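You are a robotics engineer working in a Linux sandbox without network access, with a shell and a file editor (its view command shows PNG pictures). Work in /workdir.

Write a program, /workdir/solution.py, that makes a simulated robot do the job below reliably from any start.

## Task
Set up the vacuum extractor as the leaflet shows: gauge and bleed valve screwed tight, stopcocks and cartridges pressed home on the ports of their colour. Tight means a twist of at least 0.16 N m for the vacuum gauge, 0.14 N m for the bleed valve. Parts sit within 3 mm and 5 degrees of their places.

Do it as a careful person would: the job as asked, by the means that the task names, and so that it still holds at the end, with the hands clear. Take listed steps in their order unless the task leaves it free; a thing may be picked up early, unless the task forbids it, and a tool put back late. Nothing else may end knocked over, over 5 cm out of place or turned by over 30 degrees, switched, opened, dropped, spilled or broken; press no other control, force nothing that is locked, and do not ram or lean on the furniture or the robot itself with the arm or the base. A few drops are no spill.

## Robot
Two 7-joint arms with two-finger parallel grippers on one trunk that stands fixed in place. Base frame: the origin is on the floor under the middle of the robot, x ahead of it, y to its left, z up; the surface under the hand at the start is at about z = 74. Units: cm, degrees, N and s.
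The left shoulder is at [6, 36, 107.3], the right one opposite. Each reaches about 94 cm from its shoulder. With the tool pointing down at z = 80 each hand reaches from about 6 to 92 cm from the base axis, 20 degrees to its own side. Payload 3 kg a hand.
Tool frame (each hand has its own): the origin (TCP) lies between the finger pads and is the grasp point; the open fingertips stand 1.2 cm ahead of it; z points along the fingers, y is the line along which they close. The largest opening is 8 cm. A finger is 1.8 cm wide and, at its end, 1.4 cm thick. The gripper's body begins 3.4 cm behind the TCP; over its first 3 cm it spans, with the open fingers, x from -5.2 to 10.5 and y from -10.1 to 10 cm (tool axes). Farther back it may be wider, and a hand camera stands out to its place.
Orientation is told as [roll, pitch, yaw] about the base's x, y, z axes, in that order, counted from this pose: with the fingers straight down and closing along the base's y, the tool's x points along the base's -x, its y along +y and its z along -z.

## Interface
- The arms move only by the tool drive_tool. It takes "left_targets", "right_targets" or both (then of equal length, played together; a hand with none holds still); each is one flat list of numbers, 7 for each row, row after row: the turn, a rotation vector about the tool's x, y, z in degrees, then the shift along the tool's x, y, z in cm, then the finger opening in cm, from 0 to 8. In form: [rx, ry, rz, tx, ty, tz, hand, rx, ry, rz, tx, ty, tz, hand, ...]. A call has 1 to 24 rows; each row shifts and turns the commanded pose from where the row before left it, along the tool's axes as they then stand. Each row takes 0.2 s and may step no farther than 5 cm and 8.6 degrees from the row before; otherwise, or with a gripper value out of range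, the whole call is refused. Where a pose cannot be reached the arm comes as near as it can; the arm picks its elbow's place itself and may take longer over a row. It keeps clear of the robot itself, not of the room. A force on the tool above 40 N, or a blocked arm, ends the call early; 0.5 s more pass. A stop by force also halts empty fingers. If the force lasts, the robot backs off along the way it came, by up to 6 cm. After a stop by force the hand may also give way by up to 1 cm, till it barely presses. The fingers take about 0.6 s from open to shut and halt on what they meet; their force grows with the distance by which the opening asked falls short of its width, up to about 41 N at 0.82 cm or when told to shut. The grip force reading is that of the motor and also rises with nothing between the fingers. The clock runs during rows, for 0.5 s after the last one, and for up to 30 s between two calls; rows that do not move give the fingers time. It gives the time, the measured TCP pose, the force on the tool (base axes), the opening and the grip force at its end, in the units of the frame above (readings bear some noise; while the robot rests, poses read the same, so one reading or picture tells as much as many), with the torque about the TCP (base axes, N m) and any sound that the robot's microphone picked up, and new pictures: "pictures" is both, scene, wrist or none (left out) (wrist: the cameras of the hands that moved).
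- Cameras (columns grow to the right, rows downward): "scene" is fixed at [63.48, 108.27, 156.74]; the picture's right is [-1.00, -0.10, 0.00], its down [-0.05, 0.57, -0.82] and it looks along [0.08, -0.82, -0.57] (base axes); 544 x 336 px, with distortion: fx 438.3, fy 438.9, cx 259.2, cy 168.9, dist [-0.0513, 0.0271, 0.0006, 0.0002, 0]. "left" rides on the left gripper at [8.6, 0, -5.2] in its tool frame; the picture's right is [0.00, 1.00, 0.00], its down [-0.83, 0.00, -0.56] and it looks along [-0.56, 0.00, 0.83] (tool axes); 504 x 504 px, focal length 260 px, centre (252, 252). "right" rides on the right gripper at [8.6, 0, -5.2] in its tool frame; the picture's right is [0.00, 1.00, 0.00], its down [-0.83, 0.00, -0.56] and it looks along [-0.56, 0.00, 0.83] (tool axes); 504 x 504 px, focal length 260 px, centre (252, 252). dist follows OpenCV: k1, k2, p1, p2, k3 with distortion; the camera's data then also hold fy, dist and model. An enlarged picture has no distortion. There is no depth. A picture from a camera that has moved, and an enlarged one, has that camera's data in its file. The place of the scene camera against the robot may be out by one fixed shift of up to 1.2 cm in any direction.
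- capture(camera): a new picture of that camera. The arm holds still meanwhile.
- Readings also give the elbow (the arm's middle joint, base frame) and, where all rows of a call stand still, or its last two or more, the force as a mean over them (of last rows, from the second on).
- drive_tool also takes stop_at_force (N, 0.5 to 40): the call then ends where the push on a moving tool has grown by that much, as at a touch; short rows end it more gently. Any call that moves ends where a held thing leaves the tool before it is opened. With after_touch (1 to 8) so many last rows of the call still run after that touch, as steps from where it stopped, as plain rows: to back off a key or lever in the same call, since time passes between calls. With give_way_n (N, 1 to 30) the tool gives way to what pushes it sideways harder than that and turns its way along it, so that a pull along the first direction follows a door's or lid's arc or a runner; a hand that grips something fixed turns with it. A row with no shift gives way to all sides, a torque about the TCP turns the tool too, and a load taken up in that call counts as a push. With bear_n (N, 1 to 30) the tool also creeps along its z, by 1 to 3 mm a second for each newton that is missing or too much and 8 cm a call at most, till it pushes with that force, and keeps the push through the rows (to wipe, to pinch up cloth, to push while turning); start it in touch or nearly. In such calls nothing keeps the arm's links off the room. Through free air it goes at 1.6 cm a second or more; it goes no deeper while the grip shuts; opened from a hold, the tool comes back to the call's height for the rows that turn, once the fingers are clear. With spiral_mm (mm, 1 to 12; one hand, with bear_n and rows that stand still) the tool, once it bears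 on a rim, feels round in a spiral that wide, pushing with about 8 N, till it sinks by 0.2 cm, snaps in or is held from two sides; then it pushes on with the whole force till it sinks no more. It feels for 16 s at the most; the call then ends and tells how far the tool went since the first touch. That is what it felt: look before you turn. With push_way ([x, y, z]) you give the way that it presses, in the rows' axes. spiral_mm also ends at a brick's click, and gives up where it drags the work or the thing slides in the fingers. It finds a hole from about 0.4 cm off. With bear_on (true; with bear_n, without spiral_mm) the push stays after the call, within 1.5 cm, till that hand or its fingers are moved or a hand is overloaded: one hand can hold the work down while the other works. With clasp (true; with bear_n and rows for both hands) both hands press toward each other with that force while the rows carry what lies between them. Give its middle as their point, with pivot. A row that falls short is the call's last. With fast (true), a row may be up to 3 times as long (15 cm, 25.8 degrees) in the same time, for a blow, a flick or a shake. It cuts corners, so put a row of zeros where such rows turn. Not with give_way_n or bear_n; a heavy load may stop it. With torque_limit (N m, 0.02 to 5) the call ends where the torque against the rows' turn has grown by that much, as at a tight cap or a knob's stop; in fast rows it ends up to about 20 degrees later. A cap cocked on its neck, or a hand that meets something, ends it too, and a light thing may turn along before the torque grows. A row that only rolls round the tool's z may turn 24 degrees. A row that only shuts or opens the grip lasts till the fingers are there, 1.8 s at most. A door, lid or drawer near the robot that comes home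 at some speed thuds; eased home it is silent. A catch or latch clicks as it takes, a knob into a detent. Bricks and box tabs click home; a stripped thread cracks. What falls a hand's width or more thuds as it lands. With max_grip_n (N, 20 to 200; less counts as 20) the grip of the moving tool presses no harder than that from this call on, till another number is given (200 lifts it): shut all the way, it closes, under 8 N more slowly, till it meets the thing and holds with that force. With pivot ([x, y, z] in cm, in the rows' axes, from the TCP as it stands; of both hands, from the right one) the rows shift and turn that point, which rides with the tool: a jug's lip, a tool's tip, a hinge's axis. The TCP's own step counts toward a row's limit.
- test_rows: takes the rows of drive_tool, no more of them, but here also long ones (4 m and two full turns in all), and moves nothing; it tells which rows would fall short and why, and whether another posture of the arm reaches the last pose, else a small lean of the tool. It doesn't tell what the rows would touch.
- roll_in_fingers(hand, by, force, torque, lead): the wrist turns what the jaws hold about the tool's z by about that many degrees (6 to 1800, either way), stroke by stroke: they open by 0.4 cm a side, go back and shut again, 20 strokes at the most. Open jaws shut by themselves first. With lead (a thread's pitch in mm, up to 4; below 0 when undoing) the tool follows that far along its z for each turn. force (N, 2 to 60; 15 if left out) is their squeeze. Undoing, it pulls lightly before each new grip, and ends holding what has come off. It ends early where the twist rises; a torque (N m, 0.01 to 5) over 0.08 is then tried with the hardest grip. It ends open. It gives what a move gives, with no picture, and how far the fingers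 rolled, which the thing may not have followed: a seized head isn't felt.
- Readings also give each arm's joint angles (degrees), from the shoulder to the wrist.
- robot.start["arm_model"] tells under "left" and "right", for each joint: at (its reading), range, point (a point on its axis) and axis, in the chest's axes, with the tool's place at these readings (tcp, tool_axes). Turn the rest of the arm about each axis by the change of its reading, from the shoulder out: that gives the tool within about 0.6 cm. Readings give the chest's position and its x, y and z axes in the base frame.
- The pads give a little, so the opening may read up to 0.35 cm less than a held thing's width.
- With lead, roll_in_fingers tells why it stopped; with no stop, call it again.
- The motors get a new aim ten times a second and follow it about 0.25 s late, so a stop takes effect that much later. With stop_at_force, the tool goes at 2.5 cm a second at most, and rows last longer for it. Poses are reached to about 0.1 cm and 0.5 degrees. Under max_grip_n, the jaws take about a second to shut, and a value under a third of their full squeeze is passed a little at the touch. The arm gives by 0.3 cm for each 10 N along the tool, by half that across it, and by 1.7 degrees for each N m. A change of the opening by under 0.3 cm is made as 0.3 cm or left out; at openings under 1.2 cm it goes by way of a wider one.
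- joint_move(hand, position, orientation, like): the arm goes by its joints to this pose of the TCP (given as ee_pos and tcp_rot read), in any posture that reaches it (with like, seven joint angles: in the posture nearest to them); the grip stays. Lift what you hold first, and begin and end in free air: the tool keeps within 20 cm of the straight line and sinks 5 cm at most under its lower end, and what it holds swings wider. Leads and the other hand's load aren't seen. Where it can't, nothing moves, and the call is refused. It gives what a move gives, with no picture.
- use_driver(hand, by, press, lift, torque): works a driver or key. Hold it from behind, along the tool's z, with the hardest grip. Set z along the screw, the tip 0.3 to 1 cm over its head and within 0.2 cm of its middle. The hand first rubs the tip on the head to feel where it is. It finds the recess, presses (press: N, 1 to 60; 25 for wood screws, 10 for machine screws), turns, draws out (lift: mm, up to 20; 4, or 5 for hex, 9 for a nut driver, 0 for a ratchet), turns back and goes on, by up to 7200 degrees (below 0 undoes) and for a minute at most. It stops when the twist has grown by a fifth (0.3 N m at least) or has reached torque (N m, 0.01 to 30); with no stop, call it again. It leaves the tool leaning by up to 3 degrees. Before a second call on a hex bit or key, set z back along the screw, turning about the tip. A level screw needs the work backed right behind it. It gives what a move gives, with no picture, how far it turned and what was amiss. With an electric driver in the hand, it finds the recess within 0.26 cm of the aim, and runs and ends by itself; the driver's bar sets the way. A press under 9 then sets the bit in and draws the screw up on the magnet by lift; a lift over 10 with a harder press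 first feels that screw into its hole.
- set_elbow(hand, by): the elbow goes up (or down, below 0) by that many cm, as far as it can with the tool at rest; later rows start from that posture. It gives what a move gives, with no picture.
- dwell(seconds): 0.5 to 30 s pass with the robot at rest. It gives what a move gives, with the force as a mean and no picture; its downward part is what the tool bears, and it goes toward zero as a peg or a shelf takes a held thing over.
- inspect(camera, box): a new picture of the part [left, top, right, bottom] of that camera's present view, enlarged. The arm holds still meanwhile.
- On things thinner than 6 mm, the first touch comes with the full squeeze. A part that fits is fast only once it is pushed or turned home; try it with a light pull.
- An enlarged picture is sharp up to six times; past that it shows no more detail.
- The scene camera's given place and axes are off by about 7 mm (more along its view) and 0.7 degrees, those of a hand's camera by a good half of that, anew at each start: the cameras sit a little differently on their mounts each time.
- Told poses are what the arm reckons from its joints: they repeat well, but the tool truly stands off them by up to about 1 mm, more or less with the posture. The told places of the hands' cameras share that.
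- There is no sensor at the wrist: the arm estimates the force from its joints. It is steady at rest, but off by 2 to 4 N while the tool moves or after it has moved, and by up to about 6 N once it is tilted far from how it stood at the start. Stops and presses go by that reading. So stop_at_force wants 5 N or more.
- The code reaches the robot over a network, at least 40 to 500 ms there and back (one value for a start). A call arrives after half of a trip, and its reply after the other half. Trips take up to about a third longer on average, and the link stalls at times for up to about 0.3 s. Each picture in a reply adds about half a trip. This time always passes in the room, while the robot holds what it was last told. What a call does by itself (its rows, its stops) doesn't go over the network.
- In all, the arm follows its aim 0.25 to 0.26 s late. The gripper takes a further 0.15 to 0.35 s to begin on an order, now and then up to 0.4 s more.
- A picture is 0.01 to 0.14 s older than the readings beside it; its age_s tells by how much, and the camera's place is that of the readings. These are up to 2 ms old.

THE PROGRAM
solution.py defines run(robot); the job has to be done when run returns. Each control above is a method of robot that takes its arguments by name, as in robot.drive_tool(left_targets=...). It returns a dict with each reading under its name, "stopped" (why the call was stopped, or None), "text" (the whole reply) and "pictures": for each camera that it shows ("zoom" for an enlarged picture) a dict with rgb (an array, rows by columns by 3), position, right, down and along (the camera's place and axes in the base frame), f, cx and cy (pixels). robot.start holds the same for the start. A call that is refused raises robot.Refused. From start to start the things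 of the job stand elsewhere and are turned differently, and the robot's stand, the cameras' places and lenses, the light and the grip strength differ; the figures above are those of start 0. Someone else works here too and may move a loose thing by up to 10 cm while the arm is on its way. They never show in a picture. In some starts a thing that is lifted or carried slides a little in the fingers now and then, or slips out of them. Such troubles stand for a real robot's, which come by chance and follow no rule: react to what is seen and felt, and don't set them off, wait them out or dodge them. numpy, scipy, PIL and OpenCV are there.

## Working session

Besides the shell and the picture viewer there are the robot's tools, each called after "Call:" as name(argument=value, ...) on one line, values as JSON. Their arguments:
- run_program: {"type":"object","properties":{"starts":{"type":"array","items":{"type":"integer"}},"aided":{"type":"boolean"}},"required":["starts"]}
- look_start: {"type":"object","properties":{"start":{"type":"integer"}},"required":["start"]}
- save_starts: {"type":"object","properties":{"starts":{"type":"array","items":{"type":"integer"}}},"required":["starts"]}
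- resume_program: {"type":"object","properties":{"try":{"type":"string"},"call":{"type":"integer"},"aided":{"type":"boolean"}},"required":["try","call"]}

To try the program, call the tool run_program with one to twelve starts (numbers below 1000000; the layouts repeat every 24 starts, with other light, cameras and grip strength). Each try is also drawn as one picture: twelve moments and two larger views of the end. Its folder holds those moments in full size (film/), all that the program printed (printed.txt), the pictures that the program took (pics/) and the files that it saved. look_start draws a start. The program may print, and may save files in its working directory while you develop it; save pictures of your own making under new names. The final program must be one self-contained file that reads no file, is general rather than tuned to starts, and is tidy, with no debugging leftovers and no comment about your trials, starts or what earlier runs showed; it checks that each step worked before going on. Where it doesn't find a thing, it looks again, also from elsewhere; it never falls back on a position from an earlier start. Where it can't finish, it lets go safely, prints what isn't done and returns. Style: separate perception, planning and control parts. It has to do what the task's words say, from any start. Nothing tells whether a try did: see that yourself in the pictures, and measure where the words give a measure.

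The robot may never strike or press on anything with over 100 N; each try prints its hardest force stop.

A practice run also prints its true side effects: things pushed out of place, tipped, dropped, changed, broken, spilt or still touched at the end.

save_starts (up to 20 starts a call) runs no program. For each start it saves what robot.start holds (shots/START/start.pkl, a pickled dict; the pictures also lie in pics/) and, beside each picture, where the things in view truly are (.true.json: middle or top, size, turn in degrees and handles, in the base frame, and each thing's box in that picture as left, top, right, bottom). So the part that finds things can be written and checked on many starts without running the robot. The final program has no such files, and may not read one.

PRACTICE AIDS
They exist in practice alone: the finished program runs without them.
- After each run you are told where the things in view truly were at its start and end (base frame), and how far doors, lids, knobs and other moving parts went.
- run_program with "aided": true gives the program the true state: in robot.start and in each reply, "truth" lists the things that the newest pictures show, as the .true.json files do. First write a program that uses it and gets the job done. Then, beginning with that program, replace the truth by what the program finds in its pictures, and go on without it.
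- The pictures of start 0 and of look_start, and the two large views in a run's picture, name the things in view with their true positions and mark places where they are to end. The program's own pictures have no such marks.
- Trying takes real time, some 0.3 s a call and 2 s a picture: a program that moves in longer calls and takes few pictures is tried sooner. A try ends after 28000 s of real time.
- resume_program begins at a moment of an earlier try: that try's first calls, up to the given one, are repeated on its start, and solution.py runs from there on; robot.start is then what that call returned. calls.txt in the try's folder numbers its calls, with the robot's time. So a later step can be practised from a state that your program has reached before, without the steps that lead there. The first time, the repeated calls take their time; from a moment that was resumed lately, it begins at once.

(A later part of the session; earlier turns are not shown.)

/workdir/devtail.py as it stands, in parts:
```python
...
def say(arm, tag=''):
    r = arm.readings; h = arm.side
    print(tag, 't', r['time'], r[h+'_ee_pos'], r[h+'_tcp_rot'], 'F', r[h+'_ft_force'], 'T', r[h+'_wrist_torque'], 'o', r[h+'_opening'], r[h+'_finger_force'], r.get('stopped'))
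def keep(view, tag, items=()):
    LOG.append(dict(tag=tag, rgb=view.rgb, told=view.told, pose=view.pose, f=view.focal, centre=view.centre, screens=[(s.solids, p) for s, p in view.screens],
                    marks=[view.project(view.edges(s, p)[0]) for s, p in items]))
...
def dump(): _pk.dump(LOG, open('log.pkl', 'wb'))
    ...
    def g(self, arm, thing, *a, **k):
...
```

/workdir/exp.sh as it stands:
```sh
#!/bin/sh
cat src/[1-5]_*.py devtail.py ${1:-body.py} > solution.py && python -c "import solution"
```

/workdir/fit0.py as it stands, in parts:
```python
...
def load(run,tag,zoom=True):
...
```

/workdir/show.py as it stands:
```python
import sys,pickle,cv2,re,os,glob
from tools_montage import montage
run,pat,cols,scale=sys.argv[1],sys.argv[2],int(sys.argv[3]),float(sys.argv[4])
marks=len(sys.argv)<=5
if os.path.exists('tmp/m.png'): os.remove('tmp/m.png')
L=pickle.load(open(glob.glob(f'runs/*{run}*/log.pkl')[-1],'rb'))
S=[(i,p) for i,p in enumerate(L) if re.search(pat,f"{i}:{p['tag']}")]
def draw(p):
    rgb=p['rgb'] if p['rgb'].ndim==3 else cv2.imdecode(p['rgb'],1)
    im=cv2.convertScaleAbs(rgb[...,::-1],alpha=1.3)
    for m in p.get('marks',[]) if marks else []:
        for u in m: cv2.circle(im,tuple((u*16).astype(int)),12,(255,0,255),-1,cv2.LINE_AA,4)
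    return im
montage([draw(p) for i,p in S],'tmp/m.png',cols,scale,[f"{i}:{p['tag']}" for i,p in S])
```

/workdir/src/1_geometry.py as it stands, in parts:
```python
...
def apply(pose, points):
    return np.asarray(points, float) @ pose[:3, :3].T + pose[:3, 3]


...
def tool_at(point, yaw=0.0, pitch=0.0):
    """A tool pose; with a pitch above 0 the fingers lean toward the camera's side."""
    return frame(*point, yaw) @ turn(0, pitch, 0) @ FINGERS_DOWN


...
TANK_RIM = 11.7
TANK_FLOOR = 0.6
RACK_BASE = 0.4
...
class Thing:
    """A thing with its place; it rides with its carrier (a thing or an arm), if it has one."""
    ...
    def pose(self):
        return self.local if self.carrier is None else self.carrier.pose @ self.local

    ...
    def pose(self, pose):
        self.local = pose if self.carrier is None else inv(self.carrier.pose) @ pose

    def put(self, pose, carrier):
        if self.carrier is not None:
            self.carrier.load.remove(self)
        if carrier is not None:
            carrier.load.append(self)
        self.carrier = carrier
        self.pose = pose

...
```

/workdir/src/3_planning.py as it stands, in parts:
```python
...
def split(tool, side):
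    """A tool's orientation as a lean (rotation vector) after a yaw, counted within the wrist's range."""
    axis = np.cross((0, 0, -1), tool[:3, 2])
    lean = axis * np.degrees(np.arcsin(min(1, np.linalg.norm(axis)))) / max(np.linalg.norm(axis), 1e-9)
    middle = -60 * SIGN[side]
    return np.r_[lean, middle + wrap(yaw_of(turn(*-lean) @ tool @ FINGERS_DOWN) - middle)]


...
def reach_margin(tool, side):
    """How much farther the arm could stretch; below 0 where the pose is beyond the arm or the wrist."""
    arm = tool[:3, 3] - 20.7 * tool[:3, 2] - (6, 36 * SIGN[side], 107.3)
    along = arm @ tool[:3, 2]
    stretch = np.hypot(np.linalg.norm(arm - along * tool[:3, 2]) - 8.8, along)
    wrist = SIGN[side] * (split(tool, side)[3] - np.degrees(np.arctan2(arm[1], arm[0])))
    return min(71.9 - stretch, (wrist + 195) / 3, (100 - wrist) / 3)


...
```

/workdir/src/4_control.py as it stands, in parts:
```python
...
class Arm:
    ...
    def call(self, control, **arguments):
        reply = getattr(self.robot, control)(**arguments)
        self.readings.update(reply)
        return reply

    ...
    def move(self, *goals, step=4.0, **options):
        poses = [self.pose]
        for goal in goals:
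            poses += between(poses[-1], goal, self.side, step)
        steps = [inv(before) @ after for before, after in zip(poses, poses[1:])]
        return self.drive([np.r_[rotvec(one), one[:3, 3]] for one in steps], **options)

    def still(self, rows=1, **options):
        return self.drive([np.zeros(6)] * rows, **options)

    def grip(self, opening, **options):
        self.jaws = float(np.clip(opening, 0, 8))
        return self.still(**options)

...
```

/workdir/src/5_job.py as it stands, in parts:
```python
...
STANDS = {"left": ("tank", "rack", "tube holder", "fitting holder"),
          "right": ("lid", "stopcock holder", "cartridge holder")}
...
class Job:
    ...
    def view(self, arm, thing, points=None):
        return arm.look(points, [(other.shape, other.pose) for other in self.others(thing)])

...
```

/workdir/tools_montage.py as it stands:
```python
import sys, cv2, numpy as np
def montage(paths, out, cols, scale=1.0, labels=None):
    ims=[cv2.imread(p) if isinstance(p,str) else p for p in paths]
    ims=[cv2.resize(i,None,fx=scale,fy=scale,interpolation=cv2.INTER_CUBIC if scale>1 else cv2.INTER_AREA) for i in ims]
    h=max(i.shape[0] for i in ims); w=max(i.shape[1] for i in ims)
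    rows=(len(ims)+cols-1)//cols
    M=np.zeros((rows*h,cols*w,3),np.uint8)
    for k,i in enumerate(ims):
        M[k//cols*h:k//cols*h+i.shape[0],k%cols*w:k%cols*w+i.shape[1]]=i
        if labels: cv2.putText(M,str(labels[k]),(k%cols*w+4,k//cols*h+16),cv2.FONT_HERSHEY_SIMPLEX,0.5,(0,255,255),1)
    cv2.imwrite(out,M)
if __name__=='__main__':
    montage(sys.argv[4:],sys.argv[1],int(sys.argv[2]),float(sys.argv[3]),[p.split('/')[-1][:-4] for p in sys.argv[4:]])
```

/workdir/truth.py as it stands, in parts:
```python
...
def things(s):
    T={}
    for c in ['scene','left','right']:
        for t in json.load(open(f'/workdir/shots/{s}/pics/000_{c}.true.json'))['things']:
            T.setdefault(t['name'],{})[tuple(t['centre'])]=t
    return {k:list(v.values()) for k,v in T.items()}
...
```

Call:
run_program(starts=[4])

```text
start 4: the program ran to its end; ended at 401 s after 266 calls; force stops 0; side effects: vm gauge is still touched; picture: runs/012_start4/film.png
truly, at the start (base frame, cm): extractor tank middle [78.1, 3.1, 79.8], turned -73.0 degrees; collection rack middle [59.2, 29.4, 79.0], turned -85.0 degrees; collection tube middle [84.1, 36.0, 79.3], turned -95.0 degrees; collection tube middle [83.7, 31.6, 79.3], turned -95.0 degrees; collection tube middle [83.3, 27.1, 79.3], turned -95.0 degrees; collection tube middle [82.9, 22.6, 79.3], turned -95.0 degrees; extractor lid middle [59.4, -25.9, 76.6], turned -85.0 degrees; vacuum gauge middle [70.4, 34.5, 76.5], turned -107.0 degrees; bleed valve middle [68.7, 28.7, 76.4], turned -107.0 degrees; red stopcock middle [70.6, -27.8, 76.3], turned -90.0 degrees; yellow stopcock middle [70.7, -18.8, 76.3], turned -90.0 degrees; green stopcock middle [70.6, -32.3, 76.3], turned -90.0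 degrees; blue stopcock middle [70.7, -23.3, 76.3], turned -90.0 degrees; red extraction cartridge middle [81.7, -23.7, 78.2], turned -63.0 degrees; yellow extraction cartridge middle [85.8, -31.7, 78.2], turned -63.0 degrees; green extraction cartridge middle [79.7, -19.7, 78.2], turned -63.0 degrees
truly, at the end (base frame, cm): extractor tank middle [68.0, 5.1, 79.8], turned -70.0 degrees; collection rack middle [68.0, 5.0, 80.0], turned -69.0 degrees; collection tube middle [70.4, -1.2, 80.2], turned -59.0 degrees; collection tube middle [69.0, 2.4, 80.2], turned -69.0 degrees; collection tube middle [66.9, 7.7, 80.2], turned -69.0 degrees; collection tube middle [65.7, 11.2, 80.2], turned -59.0 degrees; extractor lid middle [68.1, 5.0, 85.9], turned -70.0 degrees; vacuum gauge middle [64.4, 14.8, 89.8], turned -109.0 degrees; bleed valve middle [68.7, 28.7, 76.4], turned -107.0 degrees; red stopcock middle [70.6, -27.8, 76.3], turned -90.0 degrees; yellow stopcock middle [70.7, -18.8, 76.3], turned -90.0 degrees; green stopcock middle [70.6, -32.3, 76.3], turned -90.0 degrees; blue stopcock middle [70.7, -23.3, 76.3], turned -90.0 degrees; red extraction cartridge middle [81.7, -23.7, 78.2], turned -63.0 degrees; yellow extraction cartridge middle [85.8, -31.7, 78.2], turned -63.0 degrees; green extraction cartridge middle [79.7, -19.7, 78.2], turned -63.0 degrees
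): the force on the tool changed by as much as was asked; the commanded pose now lies on the row's line, as far along as the tool got
in t 312.8 [70.33, -1.2, 85.03] [0.3, -10.4, -20.1] F [-0.3, -0.4, 1.5] T [0.09, -0.1, 0.08] o 1.51 42.4 None
   rel (6.68 -0.01 0.42 | yaw 9.94 tilt 0.11)
== lid
  locate lid 0.90 (59.45 -25.87 74.00 | yaw -85.32 tilt 0.01) change [ 0.   -0.01 -0.  ] rot [-0.    0.   -0.02]
  measure_held lid 0.88 (59.46 -25.86 79.07 | yaw -85.28 tilt 0.31) change [-0.05  0.01 -0.07] rot [-0.03 -0.32 -0.04]
held t 338.9 [59.37, -25.87, 83.71] [0.0, 0.1, 4.6] F [1.4, 0.6, -1.9] T [-0.09, 0.12, -0.17] o 6.86 42.0 None
  locate tank 0.61 (67.89 5.11 74.02 | yaw -69.32 tilt 0.04) change [ 0.    0.   -0.02] rot [-0.01  0.    0.19]
  measure_held lid 0.80 (67.82 5.09 87.66 | yaw -69.20 tilt 0.10) change [ 0.03 -0.01  0.03] rot [0.09 0.09 0.03]
above t 350.5 [67.78, 5.09, 92.33] [0.0, 0.4, 20.7] F [1.3, 1.1, -2.9] T [-0.09, 0.2, -0.06] o 6.86 42.4 None
in t 354.1 [67.93, 5.11, 87.99] [0.1, 0.4, 20.7] F [1.4, 0.1, -1.4] T [0.0, 0.08, -0.05] o 6.86 42.3 stopped in row 7 (right hand): the force on the tool changed by as much as was asked; the commanded pose now lies on the row's line, as far along as the tool got
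in t 355.4 [67.94, 5.12, 88.01] [0.0, 0.4, 20.7] F [1.5, 0.0, -1.5] T [-0.01, 0.1, -0.05] o 6.86 41.7 None
   rel (0.03 0.09 9.32 | yaw 0.11 tilt 0.11)
lid (67.96 5.19 83.32 | yaw -69.24 tilt 0.37) (-0.04 0.10 9.29 | yaw 0.08 tilt 0.40)
  locate fitting holder 0.77 (69.49 31.57 74.03 | yaw -107.00 tilt 0.01) change [0.72 0.41 0.03] rot [ 0.    0.01 -0.26]
  measure gauge 0.79 (70.36 34.45 74.65 | yaw -107.00 tilt 0.11) change [-0.01 -0.02  0.02] rot [ 0.1  -0.04 -0.  ]
  measure_held gauge 0.68 (70.35 34.44 79.64 | yaw -106.99 tilt 0.11) change [-0.02  0.03 -0.01] rot [-0.04  0.03 -0.01]
  locate tank 0.79 (67.83 4.99 74.04 | yaw -69.78 tilt 0.05) change [ 0.09 -0.1   0.01] rot [-0.   -0.01 -0.46]
  measure_held gauge 0.66 (64.23 14.91 90.52 | yaw -109.69 tilt 0.53) change [ 0.07 -0.01  0.01] rot [ 0.02  0.17 -0.  ]
  measure_seat lid 0.89 (67.86 5.08 83.32 | yaw -69.73 tilt 0.37) change [-0.03 -0.03 -0.01] rot [ 0.   -0.   -0.03]
in t 401.1 [64.36, 14.79, 90.98] [0.1, -0.4, -59.8] F [-0.9, -2.4, 1.1] T [0.25, -0.22, -0.01] o 3.9 41.9 stopped in row 4 (left hand): the force on the tool changed by as much as was asked; the commanded pose now lies on the row's line, as far along as the tool got
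   rel (-10.34 0.07 4.54 | yaw -39.96 tilt 0.33)
```

```bash
cd /workdir; cut -c1-170 runs/012_start4/printed.txt | grep -v 'tube' | head -40; tail -5 runs/012_start4/calls.txt | cut -c1-200
```

```text
  locate stopcock holder 0.85 (71.06 -25.46 74.00 | yaw -90.38 tilt 0.01) change [-0.23 -0.16  0.  ] rot [ 0.01  0.   -0.31]
  locate cartridge holder 0.84 (82.70 -25.64 74.00 | yaw -63.16 tilt 0.01) change [-0.16  0.07  0.  ] rot [ 0.01  0.   -0.33]
['yellow stopcock', 'blue stopcock', 'red stopcock', 'green stopcock', 'green cartridge', 'red cartridge', 'blue cartridge', 'yellow cartridge']
  locate tank 0.74 (78.11 3.06 73.99 | yaw -73.55 tilt 0.01) change [ 0.71  0.03 -0.01] rot [-0.   -0.01 -0.26]
  locate tank 0.78 (67.98 5.06 73.99 | yaw -70.05 tilt 0.01) change [-0.06  0.   -0.01] rot [-0.01 -0.01 -0.05]
== rack
  locate rack 0.89 (59.17 29.44 74.01 | yaw -85.29 tilt 0.02) change [-0.02  0.01  0.01] rot [-0.    0.    0.03]
  measure_held rack 0.89 (59.13 29.49 78.98 | yaw -85.17 tilt 0.19) change [0.02 0.08 0.03] rot [-0.19 -0.03 -0.12]
held t 138.6 [59.13, 29.44, 88.38] [-0.1, 0.0, 4.5] F [-1.6, 0.0, -3.3] T [0.06, -0.3, 0.03] o 1.33 41.6 None
  locate tank 0.73 (67.98 5.12 74.01 | yaw -70.03 tilt 0.01) change [-0.05  0.01  0.01] rot [ 0.01 -0.    0.01]
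  measure_held rack 0.88 (68.04 5.18 87.67 | yaw -70.04 tilt 0.40) change [-0.01  0.03 -0.03] rot [0.01 0.06 0.07]
above t 148.2 [67.99, 5.09, 97.04] [-0.2, -0.4, 19.7] F [-0.3, -0.8, -1.0] T [0.08, -0.09, -0.12] o 1.33 41.7 None
in t 155.2 [68.07, 5.02, 84.39] [-0.2, -0.1, 19.7] F [-2.7, -2.0, 0.4] T [0.3, -0.37, -0.07] o 1.33 41.7 stopped in row 24 (left hand): the force on the tool changed by a
in t 156.4 [67.99, 5.03, 84.38] [-0.2, -0.1, 19.7] F [-3.4, -1.4, 1.3] T [0.38, -0.32, 0.0] o 1.33 42.1 None
   rel (0.02 0.01 1.01 | yaw -0.01 tilt 0.12)
held t 178.8 [83.26, 27.01, 89.08] [-0.1, 0.3, -55.6] F [-0.6, 0.5, -1.5] T [-0.02, -0.17, -0.07] o 1.51 42.1 None
  locate tank 0.70 (67.93 5.11 74.00 | yaw -70.01 tilt 0.01) change [-0.01 -0.05 -0.01] rot [ 0.01 -0.    0.02]
  measure_seat rack 0.83 (67.97 5.10 75.01 | yaw -70.02 tilt 0.12) change [-0.    0.03  0.  ] rot [ 0.   -0.    0.01]
above t 188.3 [66.94, 7.62, 92.6] [0.1, 0.6, -30.3] F [0.3, 0.3, 1.1] T [0.01, -0.06, -0.04] o 1.51 42.3 None
in t 193.5 [66.97, 7.6, 85.06] [0.1, 0.5, -29.8] F [-1.6, 0.1, 0.8] T [-0.01, -0.22, 0.02] o 1.51 42.0 stopped in row 13 (left hand): the force on the tool changed by as 
in t 194.7 [66.97, 7.6, 85.06] [0.1, 0.5, -29.8] F [-1.7, 0.1, 0.6] T [-0.01, -0.22, 0.02] o 1.51 42.5 None
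   rel (-2.77 0.05 0.45 | yaw 0.34 tilt 0.31)
held t 218.0 [83.63, 31.54, 88.99] [-0.3, -0.1, -55.2] F [-0.2, 0.8, -1.7] T [-0.01, -0.05, -0.07] o 1.51 42.0 None
  locate tank 0.64 (67.92 5.13 74.00 | yaw -70.07 tilt 0.02) change [-0.02  0.    0.01] rot [-0.   -0.01 -0.06]
  measure_seat rack 0.82 (67.99 5.13 75.02 | yaw -70.01 tilt 0.11) change [-0.    0.02  0.  ] rot [ 0.   -0.01  0.07]
above t 228.5 [68.9, 2.44, 92.5] [-0.6, 0.2, -29.6] F [0.1, -0.1, 0.4] T [0.05, -0.09, 0.08] o 1.51 42.3 None
in t 233.6 [69.0, 2.42, 84.92] [-0.1, 0.3, -29.7] F [0.2, 0.2, 1.2] T [-0.04, 0.1, -0.04] o 1.51 42.6 stopped in row 13 (left hand): the force on the tool changed by as m
in t 234.8 [69.0, 2.42, 84.92] [-0.1, 0.3, -29.7] F [0.2, 0.2, 1.1] T [-0.04, 0.1, -0.04] o 1.51 42.1 None
   rel (2.85 0.11 0.44 | yaw 0.00 tilt 0.17)
held t 257.0 [82.94, 22.62, 89.02] [-0.1, 0.1, -55.2] F [-0.4, -1.2, -0.1] T [0.27, -0.11, -0.01] o 1.51 42.4 None
  locate tank 0.61 (67.87 5.10 74.01 | yaw -70.14 tilt 0.03) change [ 0.01 -0.05  0.01] rot [ 0.   -0.01 -0.07]
  measure_seat rack 0.79 (67.98 5.09 75.02 | yaw -69.98 tilt 0.11) change [ 0.02  0.04 -0.  ] rot [ 0.   -0.01  0.1 ]
above t 266.3 [65.65, 11.31, 92.34] [-0.1, 0.3, -19.5] F [-0.9, -0.6, 0.2] T [0.18, -0.18, -0.01] o 1.51 42.3 None
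in t 271.4 [65.6, 11.17, 84.91] [0.3, 0.8, -19.5] F [-0.4, -0.5, 1.8] T [0.12, -0.17, -0.07] o 1.51 42.3 stopped in row 13 (left hand): the force on the tool changed by a
in t 272.6 [65.6, 11.17, 84.91] [0.3, 0.8, -19.5] F [-0.5, -0.5, 1.8] T [0.11, -0.16, -0.07] o 1.51 41.7 None
   rel (-6.58 -0.10 0.48 | yaw 10.13 tilt 0.30)
held t 295.6 [84.17, 35.97, 89.13] [0.2, -10.4, -56.0] F [-0.9, -0.3, -0.3] T [0.06, -0.21, 0.01] o 1.51 42.4 None
  locate tank 0.53 (67.88 5.11 74.05 | yaw -69.51 tilt 0.05) change [-0.01  0.01  0.04] rot [ 0.02 -0.01  0.63]
  measure_seat rack 0.61 (67.99 5.12 75.05 | yaw -69.44 tilt 0.13) change [-0.01  0.01 -0.  ] rot [ 0.   -0.   -0.09]
above t 306.4 [70.39, -1.14, 92.67] [0.3, -10.0, -19.6] F [-0.1, -1.5, -0.7] T [0.13, -0.17, 0.1] o 1.51 42.1 None
262 398.1 s inspect
263 398.5 s inspect
264 399.6 s drive_tool
265 401.1 s drive_tool
266 401.3 s inspect
```

```bash
cd /workdir && sed -i 's/^TANK_FLOOR = 0.6/TANK_FLOOR = 1.0/' src/1_geometry.py
cat >> devtail.py <<'EOF'
def save_state(J, name='state.pkl'):
    idx = lambda c: J.things.index(c) if c in J.things else (c.side if c is not None else None)
    _pk.dump(dict(things=[(t.kind, t.colour, t.pose, idx(t.carrier)) for t in J.things], corr=[J.left.correction, J.right.correction], jaws=[J.left.jaws, J.right.jaws]), open(name, 'wb'))
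def load_state(J, S):
    J.things = [Thing(k, np.array(p)) for k, c, p, i in S['things']]
    for t, (k, c, p, i) in zip(J.things, S['things']):
        t.colour = c
        if i is not None: t.put(np.array(p), getattr(J, i) if isinstance(i, str) else J.things[i])
        if k in sum(STANDS.values(), ()): J.named[k] = t
    J.left.correction, J.right.correction = map(np.array, S['corr']); J.left.jaws, J.right.jaws = S['jaws']
EOF
cat > st2py.py <<'EOF'
import pickle,sys,numpy as np
S=pickle.load(open(sys.argv[1],'rb'))
if isinstance(S,list): S=dict(things=[(k,c,p,'left' if k=='gauge' else i) for k,c,p,i in S[:-2]],corr=S[-2:],jaws=[0,7.6])
print('STATE =',repr(dict(things=[(k,c,p.tolist(),i) for k,c,p,i in S['things']],corr=[c.tolist() for c in S['corr']],jaws=S['jaws'])))
EOF
python st2py.py runs/012_start4/state.pkl > body.py; cat >> body.py <<'EOF'
def run(robot):
    J=Job(robot); L,R=J.left,J.right; load_state(J,STATE); N=J.named; lid=N['lid']; g=L.load[0]
    try:
        say(L,'start')
        for i in range(5):
            r=L.call('roll_in_fingers',hand='left',by=360,force=15,torque=0.22,lead=1.0); print(r['text'][:700]); say(L,'rolled'); print({k:v for k,v in r.items() if not k.startswith(('left','right','text','chest'))})
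            keep(J.view(L,g,apply(g.pose,g.shape.corners)),'rolled')
    finally: dump()
EOF
./exp.sh
```

```text
(no output)
```

Call:
resume_program(try="012_start4", call=265)

```text
start 4: the program ran to its end; ended at 539 s after 10 calls; force stops 0; side effects: none; picture: runs/013_start4/film.png
truly, at the start (base frame, cm): extractor tank middle [78.1, 3.1, 79.8], turned -73.0 degrees; collection rack middle [59.2, 29.4, 79.0], turned -85.0 degrees; collection tube middle [84.1, 36.0, 79.3], turned -95.0 degrees; collection tube middle [83.7, 31.6, 79.3], turned -95.0 degrees; collection tube middle [83.3, 27.1, 79.3], turned -95.0 degrees; collection tube middle [82.9, 22.6, 79.3], turned -95.0 degrees; extractor lid middle [59.4, -25.9, 76.6], turned -85.0 degrees; vacuum gauge middle [70.4, 34.5, 76.5], turned -107.0 degrees; bleed valve middle [68.7, 28.7, 76.4], turned -107.0 degrees; red stopcock middle [70.6, -27.8, 76.3], turned -90.0 degrees; yellow stopcock middle [70.7, -18.8, 76.3], turned -90.0 degrees; green stopcock middle [70.6, -32.3, 76.3], turned -90.0 degrees; blue stopcock middle [70.7, -23.3, 76.3], turned -90.0 degrees; red extraction cartridge middle [81.7, -23.7, 78.2], turned -63.0 degrees; yellow extraction cartridge middle [85.8, -31.7, 78.2], turned -63.0 degrees; green extraction cartridge middle [79.7, -19.7, 78.2], turned -63.0 degrees
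truly, at the end (base frame, cm): extractor tank middle [68.0, 5.1, 79.8], turned -70.0 degrees; collection rack middle [68.0, 5.0, 80.0], turned -69.0 degrees; collection tube middle [70.4, -1.2, 80.2], turned -59.0 degrees; collection tube middle [69.0, 2.4, 80.2], turned -69.0 degrees; collection tube middle [66.9, 7.7, 80.2], turned -69.0 degrees; collection tube middle [65.7, 11.2, 80.2], turned -59.0 degrees; extractor lid middle [68.1, 5.1, 85.9], turned -70.0 degrees; vacuum gauge middle [64.4, 14.8, 89.4], turned -107.0 degrees; bleed valve middle [68.7, 28.7, 76.4], turned -107.0 degrees; red stopcock middle [70.6, -27.8, 76.3], turned -90.0 degrees; yellow stopcock middle [70.7, -18.8, 76.3], turned -90.0 degrees; green stopcock middle [70.6, -32.3, 76.3], turned -90.0 degrees; blue stopcock middle [70.7, -23.3, 76.3], turned -90.0 degrees; red extraction cartridge middle [81.7, -23.7, 78.2], turned -63.0 degrees; yellow extraction cartridge middle [85.8, -31.7, 78.2], turned -63.0 degrees; green extraction cartridge middle [79.7, -19.7, 78.2], turned -63.0 degrees
1, 30.1]
right_ft_force: [1.7, -0.7, 0.5]
right_mean force: [1.64, -0.7, 0.53]
right_wrist_torque: [0.15, 0.16, -0.08]
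right_opening: 7.57
right_finger_force: 0.1
right_joint angles: [4.9, -16.1, -11.4, 131.6, -3.7, 64.0, -34.6]
right_elbow: [5.12, -37.69, 139.91]
chest position: [-0.01, 0.01, 107.28]

rolled t 484.8 [64.32, 14.76, 90.75] [-0.5, -0.1, 119.3] F [0.8, -1.0, -1.3] T [0.09, 0.08, -0.02] o 6.03 0.0 None
{'stopped': None, 'time': 484.8, 'fingers rolled': 360.0, 'strokes': 3, 'pictures': {}}
time: 524.6
left_ee_pos: [64.22, 14.76, 90.69]
left_tcp_rot: [0.2, 0.2, -176.4]
left_ft_force: [0.8, -0.4, -1.0]
left_mean force: [0.53, -0.46, -1.12]
left_wrist_torque: [0.03, -0.06, 0.01]
left_opening: 6.03
left_finger_force: 0.1
left_joint angles: [-11.0, 27.9, 33.2, 111.1, -20.4, 46.6, -143.1]
left_elbow: [27.42, 35.59, 132.0]
right_ee_pos: [52.0, -42.04, 109.98]
right_tcp_rot: [-0.3, -0.1, 30.1]
right_ft_force: [2.6, -0.4, 0.0]
right_mean force: [2.55, -0.42, -0.07]
right_wrist_torque: [0.01, 0.25, -0.05]
right_opening: 7.57
right_finger_force: 0.0
right_joint angles: [4.8, -16.1, -11.4, 131.6, -3.7, 64.0, -34.6]
right_elbow: [5.12, -37.69, 139.91]
chest position: [-0.01, 0.01, 107.28]

rolled t 524.6 [64.22, 14.76, 90.69] [0.2, 0.2, -176.4] F [0.8, -0.4, -1.0] T [0.03, -0.06, 0.01] o 6.03 0.1 the twist at the wrist rose to the torque asked for
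{'stopped': 'the twist at the wrist rose to the torque asked for', 'time': 524.6, 'fingers rolled': 313.0, 'strokes': 4, 'pictures': {}}
time: 539.1
left_ee_pos: [64.22, 14.75, 90.7]
left_tcp_rot: [0.0, 0.1, 174.4]
left_ft_force: [0.1, 0.8, -0.6]
left_mean force: [0.02, 0.82, -0.55]
left_wrist_torque: [-0.11, 0.05, 0.02]
left_opening: 5.98
left_finger_force: 0.1
left_joint angles: [-12.4, 28.5, 34.7, 110.9, -21.8, 47.1, -151.4]
left_elbow: [27.51, 35.89, 131.79]
right_ee_pos: [52.0, -42.04, 109.98]
right_tcp_rot: [-0.3, -0.1, 30.1]
right_ft_force: [2.5, -0.2, -0.8]
right_mean force: [2.49, -0.23, -0.86]
right_wrist_torque: [0.0, 0.27, -0.15]
right_opening: 7.57
right_finger_force: 0.1
right_joint angles: [4.8, -16.1, -11.4, 131.6, -3.7, 64.0, -34.6]
right_elbow: [5.12, -37.69, 139.91]
chest position: [-0.01, 0.01, 107.28]
che
rolled t 539.1 [64.22, 14.75, 90.7] [0.0, 0.1, 174.4] F [0.1, 0.8, -0.6] T [-0.11, 0.05, 0.02] o 5.98 0.1 the twist at the wrist rose to the torque asked for
{'stopped': 'the twist at the wrist rose to the torque asked for', 'time': 539.1, 'fingers rolled': 2.0, 'strokes': 2, 'pictures': {}}
```

```bash
cd /workdir && grep -E "^(rolled|\{|start)" runs/013_start4/printed.txt | cut -c1-220; python show.py 013 . 5 0.6 nomarks
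```

```text
start t 401.1 [64.36, 14.81, 90.96] [0.1, -0.4, -59.8] F [-0.9, -2.4, 1.1] T [0.25, -0.22, -0.01] o 3.9 41.8 stopped in row 4 (left hand): the force on the tool changed by as much as was asked; the commanded pose now lie
rolled t 421.4 [64.34, 14.76, 90.87] [0.3, 0.2, 119.7] F [-2.1, -0.1, -0.1] T [0.05, -0.25, -0.03] o 6.03 0.0 None
{'stopped': None, 'time': 421.4, 'fingers rolled': 360.0, 'strokes': 3, 'pictures': {}}
rolled t 453.1 [64.43, 14.74, 90.86] [-0.2, 0.0, 119.5] F [-0.1, -0.1, 2.7] T [-0.02, -0.05, -0.02] o 6.03 0.0 None
{'stopped': None, 'time': 453.1, 'fingers rolled': 360.0, 'strokes': 3, 'pictures': {}}
rolled t 484.8 [64.32, 14.76, 90.75] [-0.5, -0.1, 119.3] F [0.8, -1.0, -1.3] T [0.09, 0.08, -0.02] o 6.03 0.0 None
{'stopped': None, 'time': 484.8, 'fingers rolled': 360.0, 'strokes': 3, 'pictures': {}}
rolled t 524.6 [64.22, 14.76, 90.69] [0.2, 0.2, -176.4] F [0.8, -0.4, -1.0] T [0.03, -0.06, 0.01] o 6.03 0.1 the twist at the wrist rose to the torque asked for
{'stopped': 'the twist at the wrist rose to the torque asked for', 'time': 524.6, 'fingers rolled': 313.0, 'strokes': 4, 'pictures': {}}
rolled t 539.1 [64.22, 14.75, 90.7] [0.0, 0.1, 174.4] F [0.1, 0.8, -0.6] T [-0.11, 0.05, 0.02] o 5.98 0.1 the twist at the wrist rose to the torque asked for
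{'stopped': 'the twist at the wrist rose to the torque asked for', 'time': 539.1, 'fingers rolled': 2.0, 'strokes': 2, 'pictures': {}}
```

View /workdir/tmp/m.png

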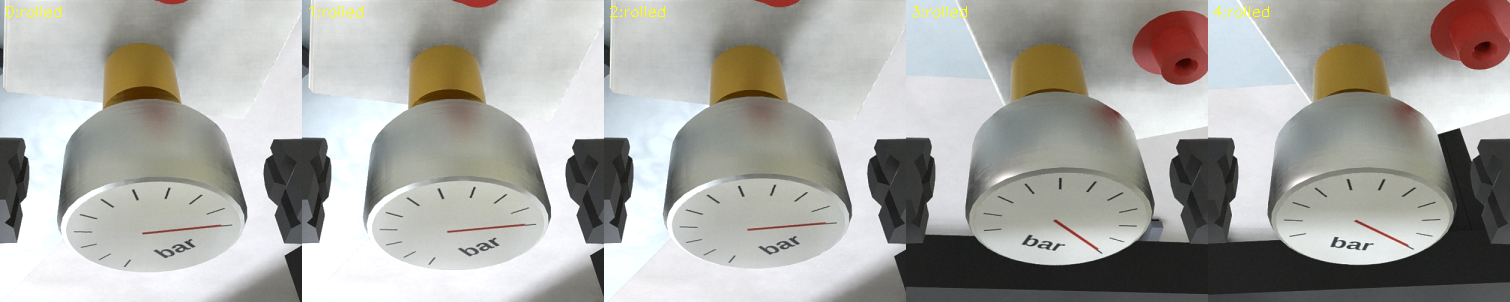

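```bash
cd /workdir && python st2py.py runs/012_start4/state.pkl > body.py; cat >> body.py <<'EOF'
def tr(r,name):
    return [(t['centre'],t['yaw'],t['tilt']) for t in (r.get('truth') or {}).get('things',[]) if name in t['name']] if isinstance(r.get('truth'),dict) else [(t['centre'],t['yaw'],t['tilt']) for t in r.get('truth') or [] if name in t['name']]
def run(robot):
    J=Job(robot); L,R=J.left,J.right; load_state(J,STATE); N=J.named; lid=N['lid']; g=L.load[0]
    try:
        r=L.call('roll_in_fingers',hand='left',by=1800,force=15,torque=0.1,lead=1.0); say(L,'rolled'); print(r['fingers rolled'],r['strokes'],[k for k in r if 'sound' in k])
        print(tr(robot.capture(camera='left'),'gauge'))
        L.jaws=6; L.move(tool_at(L.pose[:3,3],-40)); L.still(2); say(L,'open')
        L.grip(0); L.still(3); say(L,'shut')
        for i in range(30):
            r=L.call('drive_tool',left_targets=[0,0,3,0,0,0,0]+[0]*7)
            print(i,r['left_tcp_rot'],r['left_wrist_torque'],r['stopped'],tr(robot.capture(camera='left'),'gauge'),[(k,v) for k,v in r.items() if 'sound' in k or 'hear' in k])
            if abs(r['left_wrist_torque'][2])>1.2: break
        print(r['text'][-400:])
    finally: dump()
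EOF
./exp.sh
```

```text
(no output)
```

Call:
resume_program(try="012_start4", call=265, aided=true)

```text
start 4: the program ran to its end; ended at 504 s after 66 calls; force stops 0; side effects: vm gauge is still touched; picture: runs/014_start4/film.png
truly, at the start (base frame, cm): extractor tank middle [78.1, 3.1, 79.8], turned -73.0 degrees; collection rack middle [59.2, 29.4, 79.0], turned -85.0 degrees; collection tube middle [84.1, 36.0, 79.3], turned -95.0 degrees; collection tube middle [83.7, 31.6, 79.3], turned -95.0 degrees; collection tube middle [83.3, 27.1, 79.3], turned -95.0 degrees; collection tube middle [82.9, 22.6, 79.3], turned -95.0 degrees; extractor lid middle [59.4, -25.9, 76.6], turned -85.0 degrees; vacuum gauge middle [70.4, 34.5, 76.5], turned -107.0 degrees; bleed valve middle [68.7, 28.7, 76.4], turned -107.0 degrees; red stopcock middle [70.6, -27.8, 76.3], turned -90.0 degrees; yellow stopcock middle [70.7, -18.8, 76.3], turned -90.0 degrees; green stopcock middle [70.6, -32.3, 76.3], turned -90.0 degrees; blue stopcock middle [70.7, -23.3, 76.3], turned -90.0 degrees; red extraction cartridge middle [81.7, -23.7, 78.2], turned -63.0 degrees; yellow extraction cartridge middle [85.8, -31.7, 78.2], turned -63.0 degrees; green extraction cartridge middle [79.7, -19.7, 78.2], turned -63.0 degrees
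truly, at the end (base frame, cm): extractor tank middle [68.0, 5.1, 79.8], turned -70.0 degrees; collection rack middle [68.0, 5.0, 80.0], turned -69.0 degrees; collection tube middle [66.9, 7.7, 80.2], turned -69.0 degrees; collection tube middle [65.7, 11.2, 80.2], turned -59.0 degrees; extractor lid middle [67.9, 5.1, 85.9], turned -70.0 degrees; vacuum gauge middle [64.2, 14.8, 89.6], turned -110.0 degrees; bleed valve middle [68.7, 28.7, 76.4], turned -107.0 degrees; red stopcock middle [70.6, -27.8, 76.3], turned -90.0 degrees; yellow stopcock middle [70.7, -18.8, 76.3], turned -90.0 degrees; green stopcock middle [70.6, -32.3, 76.3], turned -90.0 degrees; blue stopcock middle [70.7, -23.3, 76.3], turned -90.0 degrees; red extraction cartridge middle [81.7, -23.7, 78.2], turned -63.0 degrees; yellow extraction cartridge middle [85.8, -31.7, 78.2], turned -63.0 degrees; green extraction cartridge middle [79.7, -19.7, 78.2], turned -63.0 degrees; blue extraction cartridge middle [83.7, -27.7, 78.2], turned -63.0 degrees; gauge block middle [69.5, 31.6, 74.8], turned -107.0 degrees
-0.04, 0.03] None [([64.2, 14.8, 89.6], -110.0, 0)] []
5 [0.2, 0.1, 89.8] [0.02, -0.05, 0.03] None [([64.2, 14.8, 89.6], -110.0, 0)] []
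6 [0.2, 0.1, 89.8] [0.01, -0.03, 0.03] None [([64.2, 14.8, 89.6], -110.0, 0)] []
7 [0.2, 0.1, 89.8] [0.01, -0.04, 0.04] None [([64.2, 14.8, 89.6], -110.0, 0)] []
8 [0.2, 0.1, 89.8] [0.01, -0.02, 0.04] None [([64.2, 14.8, 89.6], -110.0, 0)] []
9 [0.2, 0.1, 89.8] [0.03, -0.04, 0.03] None [([64.2, 14.8, 89.6], -110.0, 0)] []
10 [0.2, 0.1, 89.8] [0.02, -0.03, 0.03] None [([64.2, 14.8, 89.6], -110.0, 0)] []
11 [0.2, 0.1, 89.8] [0.03, -0.04, 0.04] None [([64.2, 14.8, 89.6], -110.0, 0)] []
12 [0.2, 0.1, 89.8] [0.02, -0.04, 0.03] None [([64.2, 14.8, 89.6], -110.0, 0)] []
13 [0.2, 0.1, 89.8] [0.03, -0.03, 0.03] None [([64.2, 14.8, 89.6], -110.0, 0)] []
14 [0.2, 0.1, 89.8] [0.02, -0.02, 0.03] None [([64.2, 14.8, 89.6], -110.0, 0)] []
15 [0.2, 0.1, 89.8] [0.02, -0.05, 0.04] None [([64.2, 14.8, 89.6], -110.0, 0)] []
16 [0.2, 0.1, 89.8] [0.02, -0.04, 0.03] None [([64.2, 14.8, 89.6], -110.0, 0)] []
17 [0.2, 0.1, 89.8] [0.02, -0.04, 0.03] None [([64.2, 14.8, 89.6], -110.0, 0)] []
18 [0.2, 0.1, 89.8] [0.01, -0.05, 0.03] None [([64.2, 14.8, 89.6], -110.0, 0)] []
19 [0.2, 0.1, 89.8] [0.0, -0.04, 0.03] None [([64.2, 14.8, 89.6], -110.0, 0)] []
20 [0.2, 0.1, 89.8] [0.02, -0.05, 0.04] None [([64.2, 14.8, 89.6], -110.0, 0)] []
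21 [0.2, 0.1, 89.8] [0.02, -0.05, 0.03] None [([64.2, 14.8, 89.6], -110.0, 0)] []
22 [0.2, 0.1, 89.8] [0.02, -0.06, 0.03] None [([64.2, 14.8, 89.6], -110.0, 0)] []
23 [0.2, 0.1, 89.8] [0.01, -0.05, 0.03] None [([64.2, 14.8, 89.6], -110.0, 0)] []
24 [0.2, 0.1, 89.8] [0.03, -0.04, 0.03] None [([64.2, 14.8, 89.6], -110.0, 0)] []
25 [0.2, 0.1, 89.8] [0.01, -0.04, 0.03] None [([64.2, 14.8, 89.6], -110.0, 0)] []
26 [0.2, 0.1, 89.8] [0.01, -0.06, 0.03] None [([64.2, 14.8, 89.6], -110.0, 0)] []
27 [0.2, 0.1, 89.8] [0.03, -0.05, 0.02] None [([64.2, 14.8, 89.6], -110.0, 0)] []
28 [0.2, 0.1, 89.8] [0.02, -0.05, 0.03] None [([64.2, 14.8, 89.6], -110.0, 0)] []
29 [0.2, 0.1, 89.8] [0.01, -0.06, 0.02] None [([64.2, 14.8, 89.6], -110.0, 0)] []
 [-0.3, -0.1, 30.1]
right_ft_force: [2.2, 0.7, 0.3]
right_wrist_torque: [0.05, 0.21, -0.09]
right_opening: 7.57
right_finger_force: 0.1
right_joint angles: [4.9, -16.1, -11.4, 131.6, -3.7, 64.0, -34.6]
right_elbow: [5.19, -37.72, 139.9]
left joints allow a turn about the tool's z of: [0.0, -330.0]
chest position: [-0.01, 0.01, 107.28]
chest axes: [[1.0, 0.0, 0.0], [0.0, 1.0, 0.0], [0.0, 0.0, 1.0]]
```

```bash
cd /workdir; cut -c1-200 runs/014*/printed.txt | head -40
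```

```text
rolled t 466.1 [64.19, 14.74, 90.78] [0.3, 0.4, 120.0] F [0.3, 0.7, -1.9] T [-0.03, 0.07, 0.06] o 6.03 0.0 None
720.0 8 []
[([64.2, 14.8, 89.6], -110.0, 0)]
open t 469.0 [64.17, 14.85, 90.81] [0.0, 0.1, 89.8] F [-0.3, -0.1, -0.8] T [-0.05, -0.01, 0.05] o 6.03 0.0 None
shut t 472.0 [64.21, 14.87, 90.8] [0.2, 0.1, 89.9] F [-0.5, -0.5, -0.4] T [0.0, -0.04, 0.04] o 3.93 42.3 None
0 [0.2, 0.1, 89.9] [0.0, -0.04, 0.04] None [([64.2, 14.8, 89.6], -110.0, 0)] []
1 [0.2, 0.1, 89.8] [0.0, -0.04, 0.03] None [([64.2, 14.8, 89.6], -110.0, 0)] []
2 [0.2, 0.1, 89.8] [0.02, -0.03, 0.03] None [([64.2, 14.8, 89.6], -110.0, 0)] []
3 [0.2, 0.1, 89.8] [0.01, -0.04, 0.03] None [([64.2, 14.8, 89.6], -110.0, 0)] []
4 [0.2, 0.1, 89.8] [0.01, -0.04, 0.03] None [([64.2, 14.8, 89.6], -110.0, 0)] []
5 [0.2, 0.1, 89.8] [0.02, -0.05, 0.03] None [([64.2, 14.8, 89.6], -110.0, 0)] []
6 [0.2, 0.1, 89.8] [0.01, -0.03, 0.03] None [([64.2, 14.8, 89.6], -110.0, 0)] []
7 [0.2, 0.1, 89.8] [0.01, -0.04, 0.04] None [([64.2, 14.8, 89.6], -110.0, 0)] []
8 [0.2, 0.1, 89.8] [0.01, -0.02, 0.04] None [([64.2, 14.8, 89.6], -110.0, 0)] []
9 [0.2, 0.1, 89.8] [0.03, -0.04, 0.03] None [([64.2, 14.8, 89.6], -110.0, 0)] []
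10 [0.2, 0.1, 89.8] [0.02, -0.03, 0.03] None [([64.2, 14.8, 89.6], -110.0, 0)] []
11 [0.2, 0.1, 89.8] [0.03, -0.04, 0.04] None [([64.2, 14.8, 89.6], -110.0, 0)] []
12 [0.2, 0.1, 89.8] [0.02, -0.04, 0.03] None [([64.2, 14.8, 89.6], -110.0, 0)] []
13 [0.2, 0.1, 89.8] [0.03, -0.03, 0.03] None [([64.2, 14.8, 89.6], -110.0, 0)] []
14 [0.2, 0.1, 89.8] [0.02, -0.02, 0.03] None [([64.2, 14.8, 89.6], -110.0, 0)] []
15 [0.2, 0.1, 89.8] [0.02, -0.05, 0.04] None [([64.2, 14.8, 89.6], -110.0, 0)] []
16 [0.2, 0.1, 89.8] [0.02, -0.04, 0.03] None [([64.2, 14.8, 89.6], -110.0, 0)] []
17 [0.2, 0.1, 89.8] [0.02, -0.04, 0.03] None [([64.2, 14.8, 89.6], -110.0, 0)] []
18 [0.2, 0.1, 89.8] [0.01, -0.05, 0.03] None [([64.2, 14.8, 89.6], -110.0, 0)] []
19 [0.2, 0.1, 89.8] [0.0, -0.04, 0.03] None [([64.2, 14.8, 89.6], -110.0, 0)] []
20 [0.2, 0.1, 89.8] [0.02, -0.05, 0.04] None [([64.2, 14.8, 89.6], -110.0, 0)] []
21 [0.2, 0.1, 89.8] [0.02, -0.05, 0.03] None [([64.2, 14.8, 89.6], -110.0, 0)] []
22 [0.2, 0.1, 89.8] [0.02, -0.06, 0.03] None [([64.2, 14.8, 89.6], -110.0, 0)] []
23 [0.2, 0.1, 89.8] [0.01, -0.05, 0.03] None [([64.2, 14.8, 89.6], -110.0, 0)] []
24 [0.2, 0.1, 89.8] [0.03, -0.04, 0.03] None [([64.2, 14.8, 89.6], -110.0, 0)] []
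25 [0.2, 0.1, 89.8] [0.01, -0.04, 0.03] None [([64.2, 14.8, 89.6], -110.0, 0)] []
26 [0.2, 0.1, 89.8] [0.01, -0.06, 0.03] None [([64.2, 14.8, 89.6], -110.0, 0)] []
27 [0.2, 0.1, 89.8] [0.03, -0.05, 0.02] None [([64.2, 14.8, 89.6], -110.0, 0)] []
28 [0.2, 0.1, 89.8] [0.02, -0.05, 0.03] None [([64.2, 14.8, 89.6], -110.0, 0)] []
29 [0.2, 0.1, 89.8] [0.01, -0.06, 0.02] None [([64.2, 14.8, 89.6], -110.0, 0)] []
 [-0.3, -0.1, 30.1]
right_ft_force: [2.2, 0.7, 0.3]
right_wrist_torque: [0.05, 0.21, -0.09]
right_opening: 7.57
right_finger_force: 0.1
```

```bash
cd /workdir && sed -i 's/    middle = -60 \* SIGN\[side\]/    middle = -85 * SIGN[side]/; s/(100 - wrist) \/ 3/(80 - wrist) \/ 3/' src/3_planning.py && python st2py.py runs/012_start4/state.pkl > body.py; cat >> body.py <<'EOF'
def tr(r,name):
    return [(t['centre'],t['yaw'],t['tilt']) for t in (r.get('truth') or {}).get('things',[]) if name in t['name']] if isinstance(r.get('truth'),dict) else [(t['centre'],t['yaw'],t['tilt']) for t in r.get('truth') or [] if name in t['name']]
def run(robot):
    J=Job(robot); L,R=J.left,J.right; load_state(J,STATE); N=J.named; lid=N['lid']; g=L.load[0]
    try:
        for i in range(3):
            r=L.call('roll_in_fingers',hand='left',by=1800,force=15,torque=0.07,lead=1.0); say(L,'rolled'); print(r['fingers rolled'],r['strokes'],[k for k in r if 'sound' in k])
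            if r['stopped']: break
        print(tr(robot.capture(camera='left'),'gauge'))
        L.jaws=6; L.move(tool_at(L.pose[:3,3],-40)); L.still(2); say(L,'open')
        L.grip(0); L.still(3); say(L,'shut')
        for i in range(26):
            r=L.call('drive_tool',left_targets=[0,0,2 if i<14 else 5,0,0,0,0]+[0]*7)
            print(i,r['left_tcp_rot'],r['left_wrist_torque'],r['stopped'],tr(robot.capture(camera='left'),'gauge'),[(k,v) for k,v in r.items() if 'sound' in k or 'hear' in k])
            if abs(r['left_wrist_torque'][2])>1.2: break
    finally: dump()
EOF
./exp.sh
```

```text
(no output)
```

Call:
resume_program(try="012_start4", call=265, aided=true)

```text
start 4: the program ran to its end; ended at 655 s after 60 calls; force stops 0; side effects: vm gauge is still touched; picture: runs/015_start4/film.png
truly, at the start (base frame, cm): extractor tank middle [78.1, 3.1, 79.8], turned -73.0 degrees; collection rack middle [59.2, 29.4, 79.0], turned -85.0 degrees; collection tube middle [84.1, 36.0, 79.3], turned -95.0 degrees; collection tube middle [83.7, 31.6, 79.3], turned -95.0 degrees; collection tube middle [83.3, 27.1, 79.3], turned -95.0 degrees; collection tube middle [82.9, 22.6, 79.3], turned -95.0 degrees; extractor lid middle [59.4, -25.9, 76.6], turned -85.0 degrees; vacuum gauge middle [70.4, 34.5, 76.5], turned -107.0 degrees; bleed valve middle [68.7, 28.7, 76.4], turned -107.0 degrees; red stopcock middle [70.6, -27.8, 76.3], turned -90.0 degrees; yellow stopcock middle [70.7, -18.8, 76.3], turned -90.0 degrees; green stopcock middle [70.6, -32.3, 76.3], turned -90.0 degrees; blue stopcock middle [70.7, -23.3, 76.3], turned -90.0 degrees; red extraction cartridge middle [81.7, -23.7, 78.2], turned -63.0 degrees; yellow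 extraction cartridge middle [85.8, -31.7, 78.2], turned -63.0 degrees; green extraction cartridge middle [79.7, -19.7, 78.2], turned -63.0 degrees
truly, at the end (base frame, cm): extractor tank middle [68.0, 5.1, 79.8], turned -70.0 degrees; collection rack middle [68.0, 5.0, 80.0], turned -69.0 degrees; collection tube middle [69.0, 2.4, 80.2], turned -69.0 degrees; collection tube middle [66.9, 7.7, 80.2], turned -69.0 degrees; collection tube middle [65.7, 11.2, 80.2], turned -59.0 degrees; extractor lid middle [67.9, 5.1, 85.9], turned -70.0 degrees; vacuum gauge middle [64.4, 14.9, 89.4], turned -110.0 degrees; red stopcock middle [70.6, -27.8, 76.3], turned -90.0 degrees; yellow stopcock middle [70.7, -18.8, 76.3], turned -90.0 degrees; green stopcock middle [70.6, -32.3, 76.3], turned -90.0 degrees; blue stopcock middle [70.7, -23.3, 76.3], turned -90.0 degrees; red extraction cartridge middle [81.7, -23.7, 78.2], turned -63.0 degrees; yellow extraction cartridge middle [85.8, -31.7, 78.2], turned -63.0 degrees; green extraction cartridge middle [79.7, -19.7, 78.2], turned -63.0 degrees; blue extraction cartridge middle [83.7, -27.7, 78.2], turned -63.0 degrees; gauge block middle [69.5, 31.6, 74.8], turned -107.0 degrees
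[-0.1, 0.0, -41.6] [-0.13, -0.13, 0.15] None [([64.3, 14.9, 89.4], -95.0, 0)] []
1 [-0.1, 0.0, -43.5] [-0.01, -0.06, 0.17] None [([64.3, 14.9, 89.4], -97.0, 0)] []
2 [-0.1, 0.0, -45.5] [0.04, -0.06, 0.15] None [([64.3, 14.9, 89.4], -99.0, 0)] []
3 [-0.1, 0.0, -47.5] [0.08, -0.04, 0.25] None [([64.3, 14.8, 89.4], -101.0, 0)] []
4 [-0.1, 0.0, -49.4] [-0.01, 0.02, 0.23] None [([64.3, 14.8, 89.4], -103.0, 0)] []
5 [-0.1, 0.0, -51.4] [0.09, -0.06, 0.27] None [([64.3, 14.8, 89.4], -105.0, 0)] []
6 [-0.1, 0.0, -53.3] [0.16, -0.17, 0.24] None [([64.3, 14.9, 89.4], -107.0, 0)] []
7 [-0.1, 0.0, -55.2] [-0.06, -0.18, 0.28] None [([64.3, 14.9, 89.4], -108.0, 0)] []
8 [-0.1, 0.0, -56.9] [-0.04, -0.03, 0.44] None [([64.4, 14.9, 89.4], -110.0, 0)] []
9 [0.2, -0.1, -58.3] [-0.18, -0.16, 0.8] None [([64.4, 14.9, 89.4], -110.0, 0)] []
10 [0.2, -0.1, -60.6] [-0.17, -0.05, 0.68] None [([64.4, 14.9, 89.4], -110.0, 0)] []
11 [0.1, 0.3, -62.8] [0.19, -0.12, 0.63] None [([64.4, 14.9, 89.4], -110.0, 0)] []
12 [0.1, 0.1, -65.0] [0.19, -0.11, 0.54] None [([64.4, 14.9, 89.4], -110.0, 0)] []
13 [0.2, 0.2, -67.0] [0.09, -0.1, 0.45] None [([64.3, 14.8, 89.4], -110.0, 0)] []
14 [0.0, -0.1, -72.6] [0.01, -0.18, 0.24] None [([64.3, 14.7, 89.4], -110.0, 0)] []
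15 [0.0, -0.1, -76.8] [-0.1, 0.04, 0.61] None [([64.4, 14.8, 89.4], -110.0, 0)] []
16 [0.1, -0.1, -81.1] [0.09, -0.06, 0.91] None [([64.4, 14.8, 89.4], -110.0, 0), ([69.5, 31.6, 74.8], -107.0, 0)] []
17 [0.0, 0.2, -87.1] [0.17, -0.34, 0.51] None [([64.4, 14.8, 89.4], -110.0, 0), ([69.5, 31.6, 74.8], -107.0, 0)] []
18 [0.0, 0.2, -92.0] [0.04, -0.06, 0.35] None [([64.3, 14.8, 89.4], -110.0, 0), ([69.5, 31.6, 74.8], -107.0, 0)] []
19 [0.0, 0.2, -97.0] [-0.01, -0.23, 0.41] None [([64.3, 14.8, 89.4], -110.0, 0), ([69.5, 31.6, 74.8], -107.0, 0)] []
20 [0.4, 0.3, -101.2] [-0.12, -0.22, 0.73] None [([64.4, 14.8, 89.4], -110.0, 1), ([69.5, 31.6, 74.8], -107.0, 0)] []
21 [0.1, -0.1, -106.8] [0.15, -0.18, 0.62] None [([64.3, 14.8, 89.4], -110.0, 0), ([69.5, 31.6, 74.8], -107.0, 0)] []
22 [0.2, 0.0, -111.8] [-0.02, -0.32, 0.51] None [([64.3, 14.9, 89.4], -110.0, 0), ([69.5, 31.6, 74.8], -107.0, 0)] []
23 [0.0, -0.1, -117.7] [0.1, -0.1, 0.15] None [([64.3, 14.9, 89.4], -110.0, 0), ([69.5, 31.6, 74.8], -107.0, 0)] []
24 [0.1, -0.1, -121.7] [0.14, -0.13, 0.57] None [([64.4, 14.9, 89.4], -110.0, 0), ([69.5, 31.6, 74.8], -107.0, 0)] []
25 [0.2, 0.1, -126.0] [-0.05, 0.01, 0.82] None [([64.4, 14.9, 89.4], -110.0, 1), ([69.5, 31.6, 74.8], -107.0, 0)] []
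```

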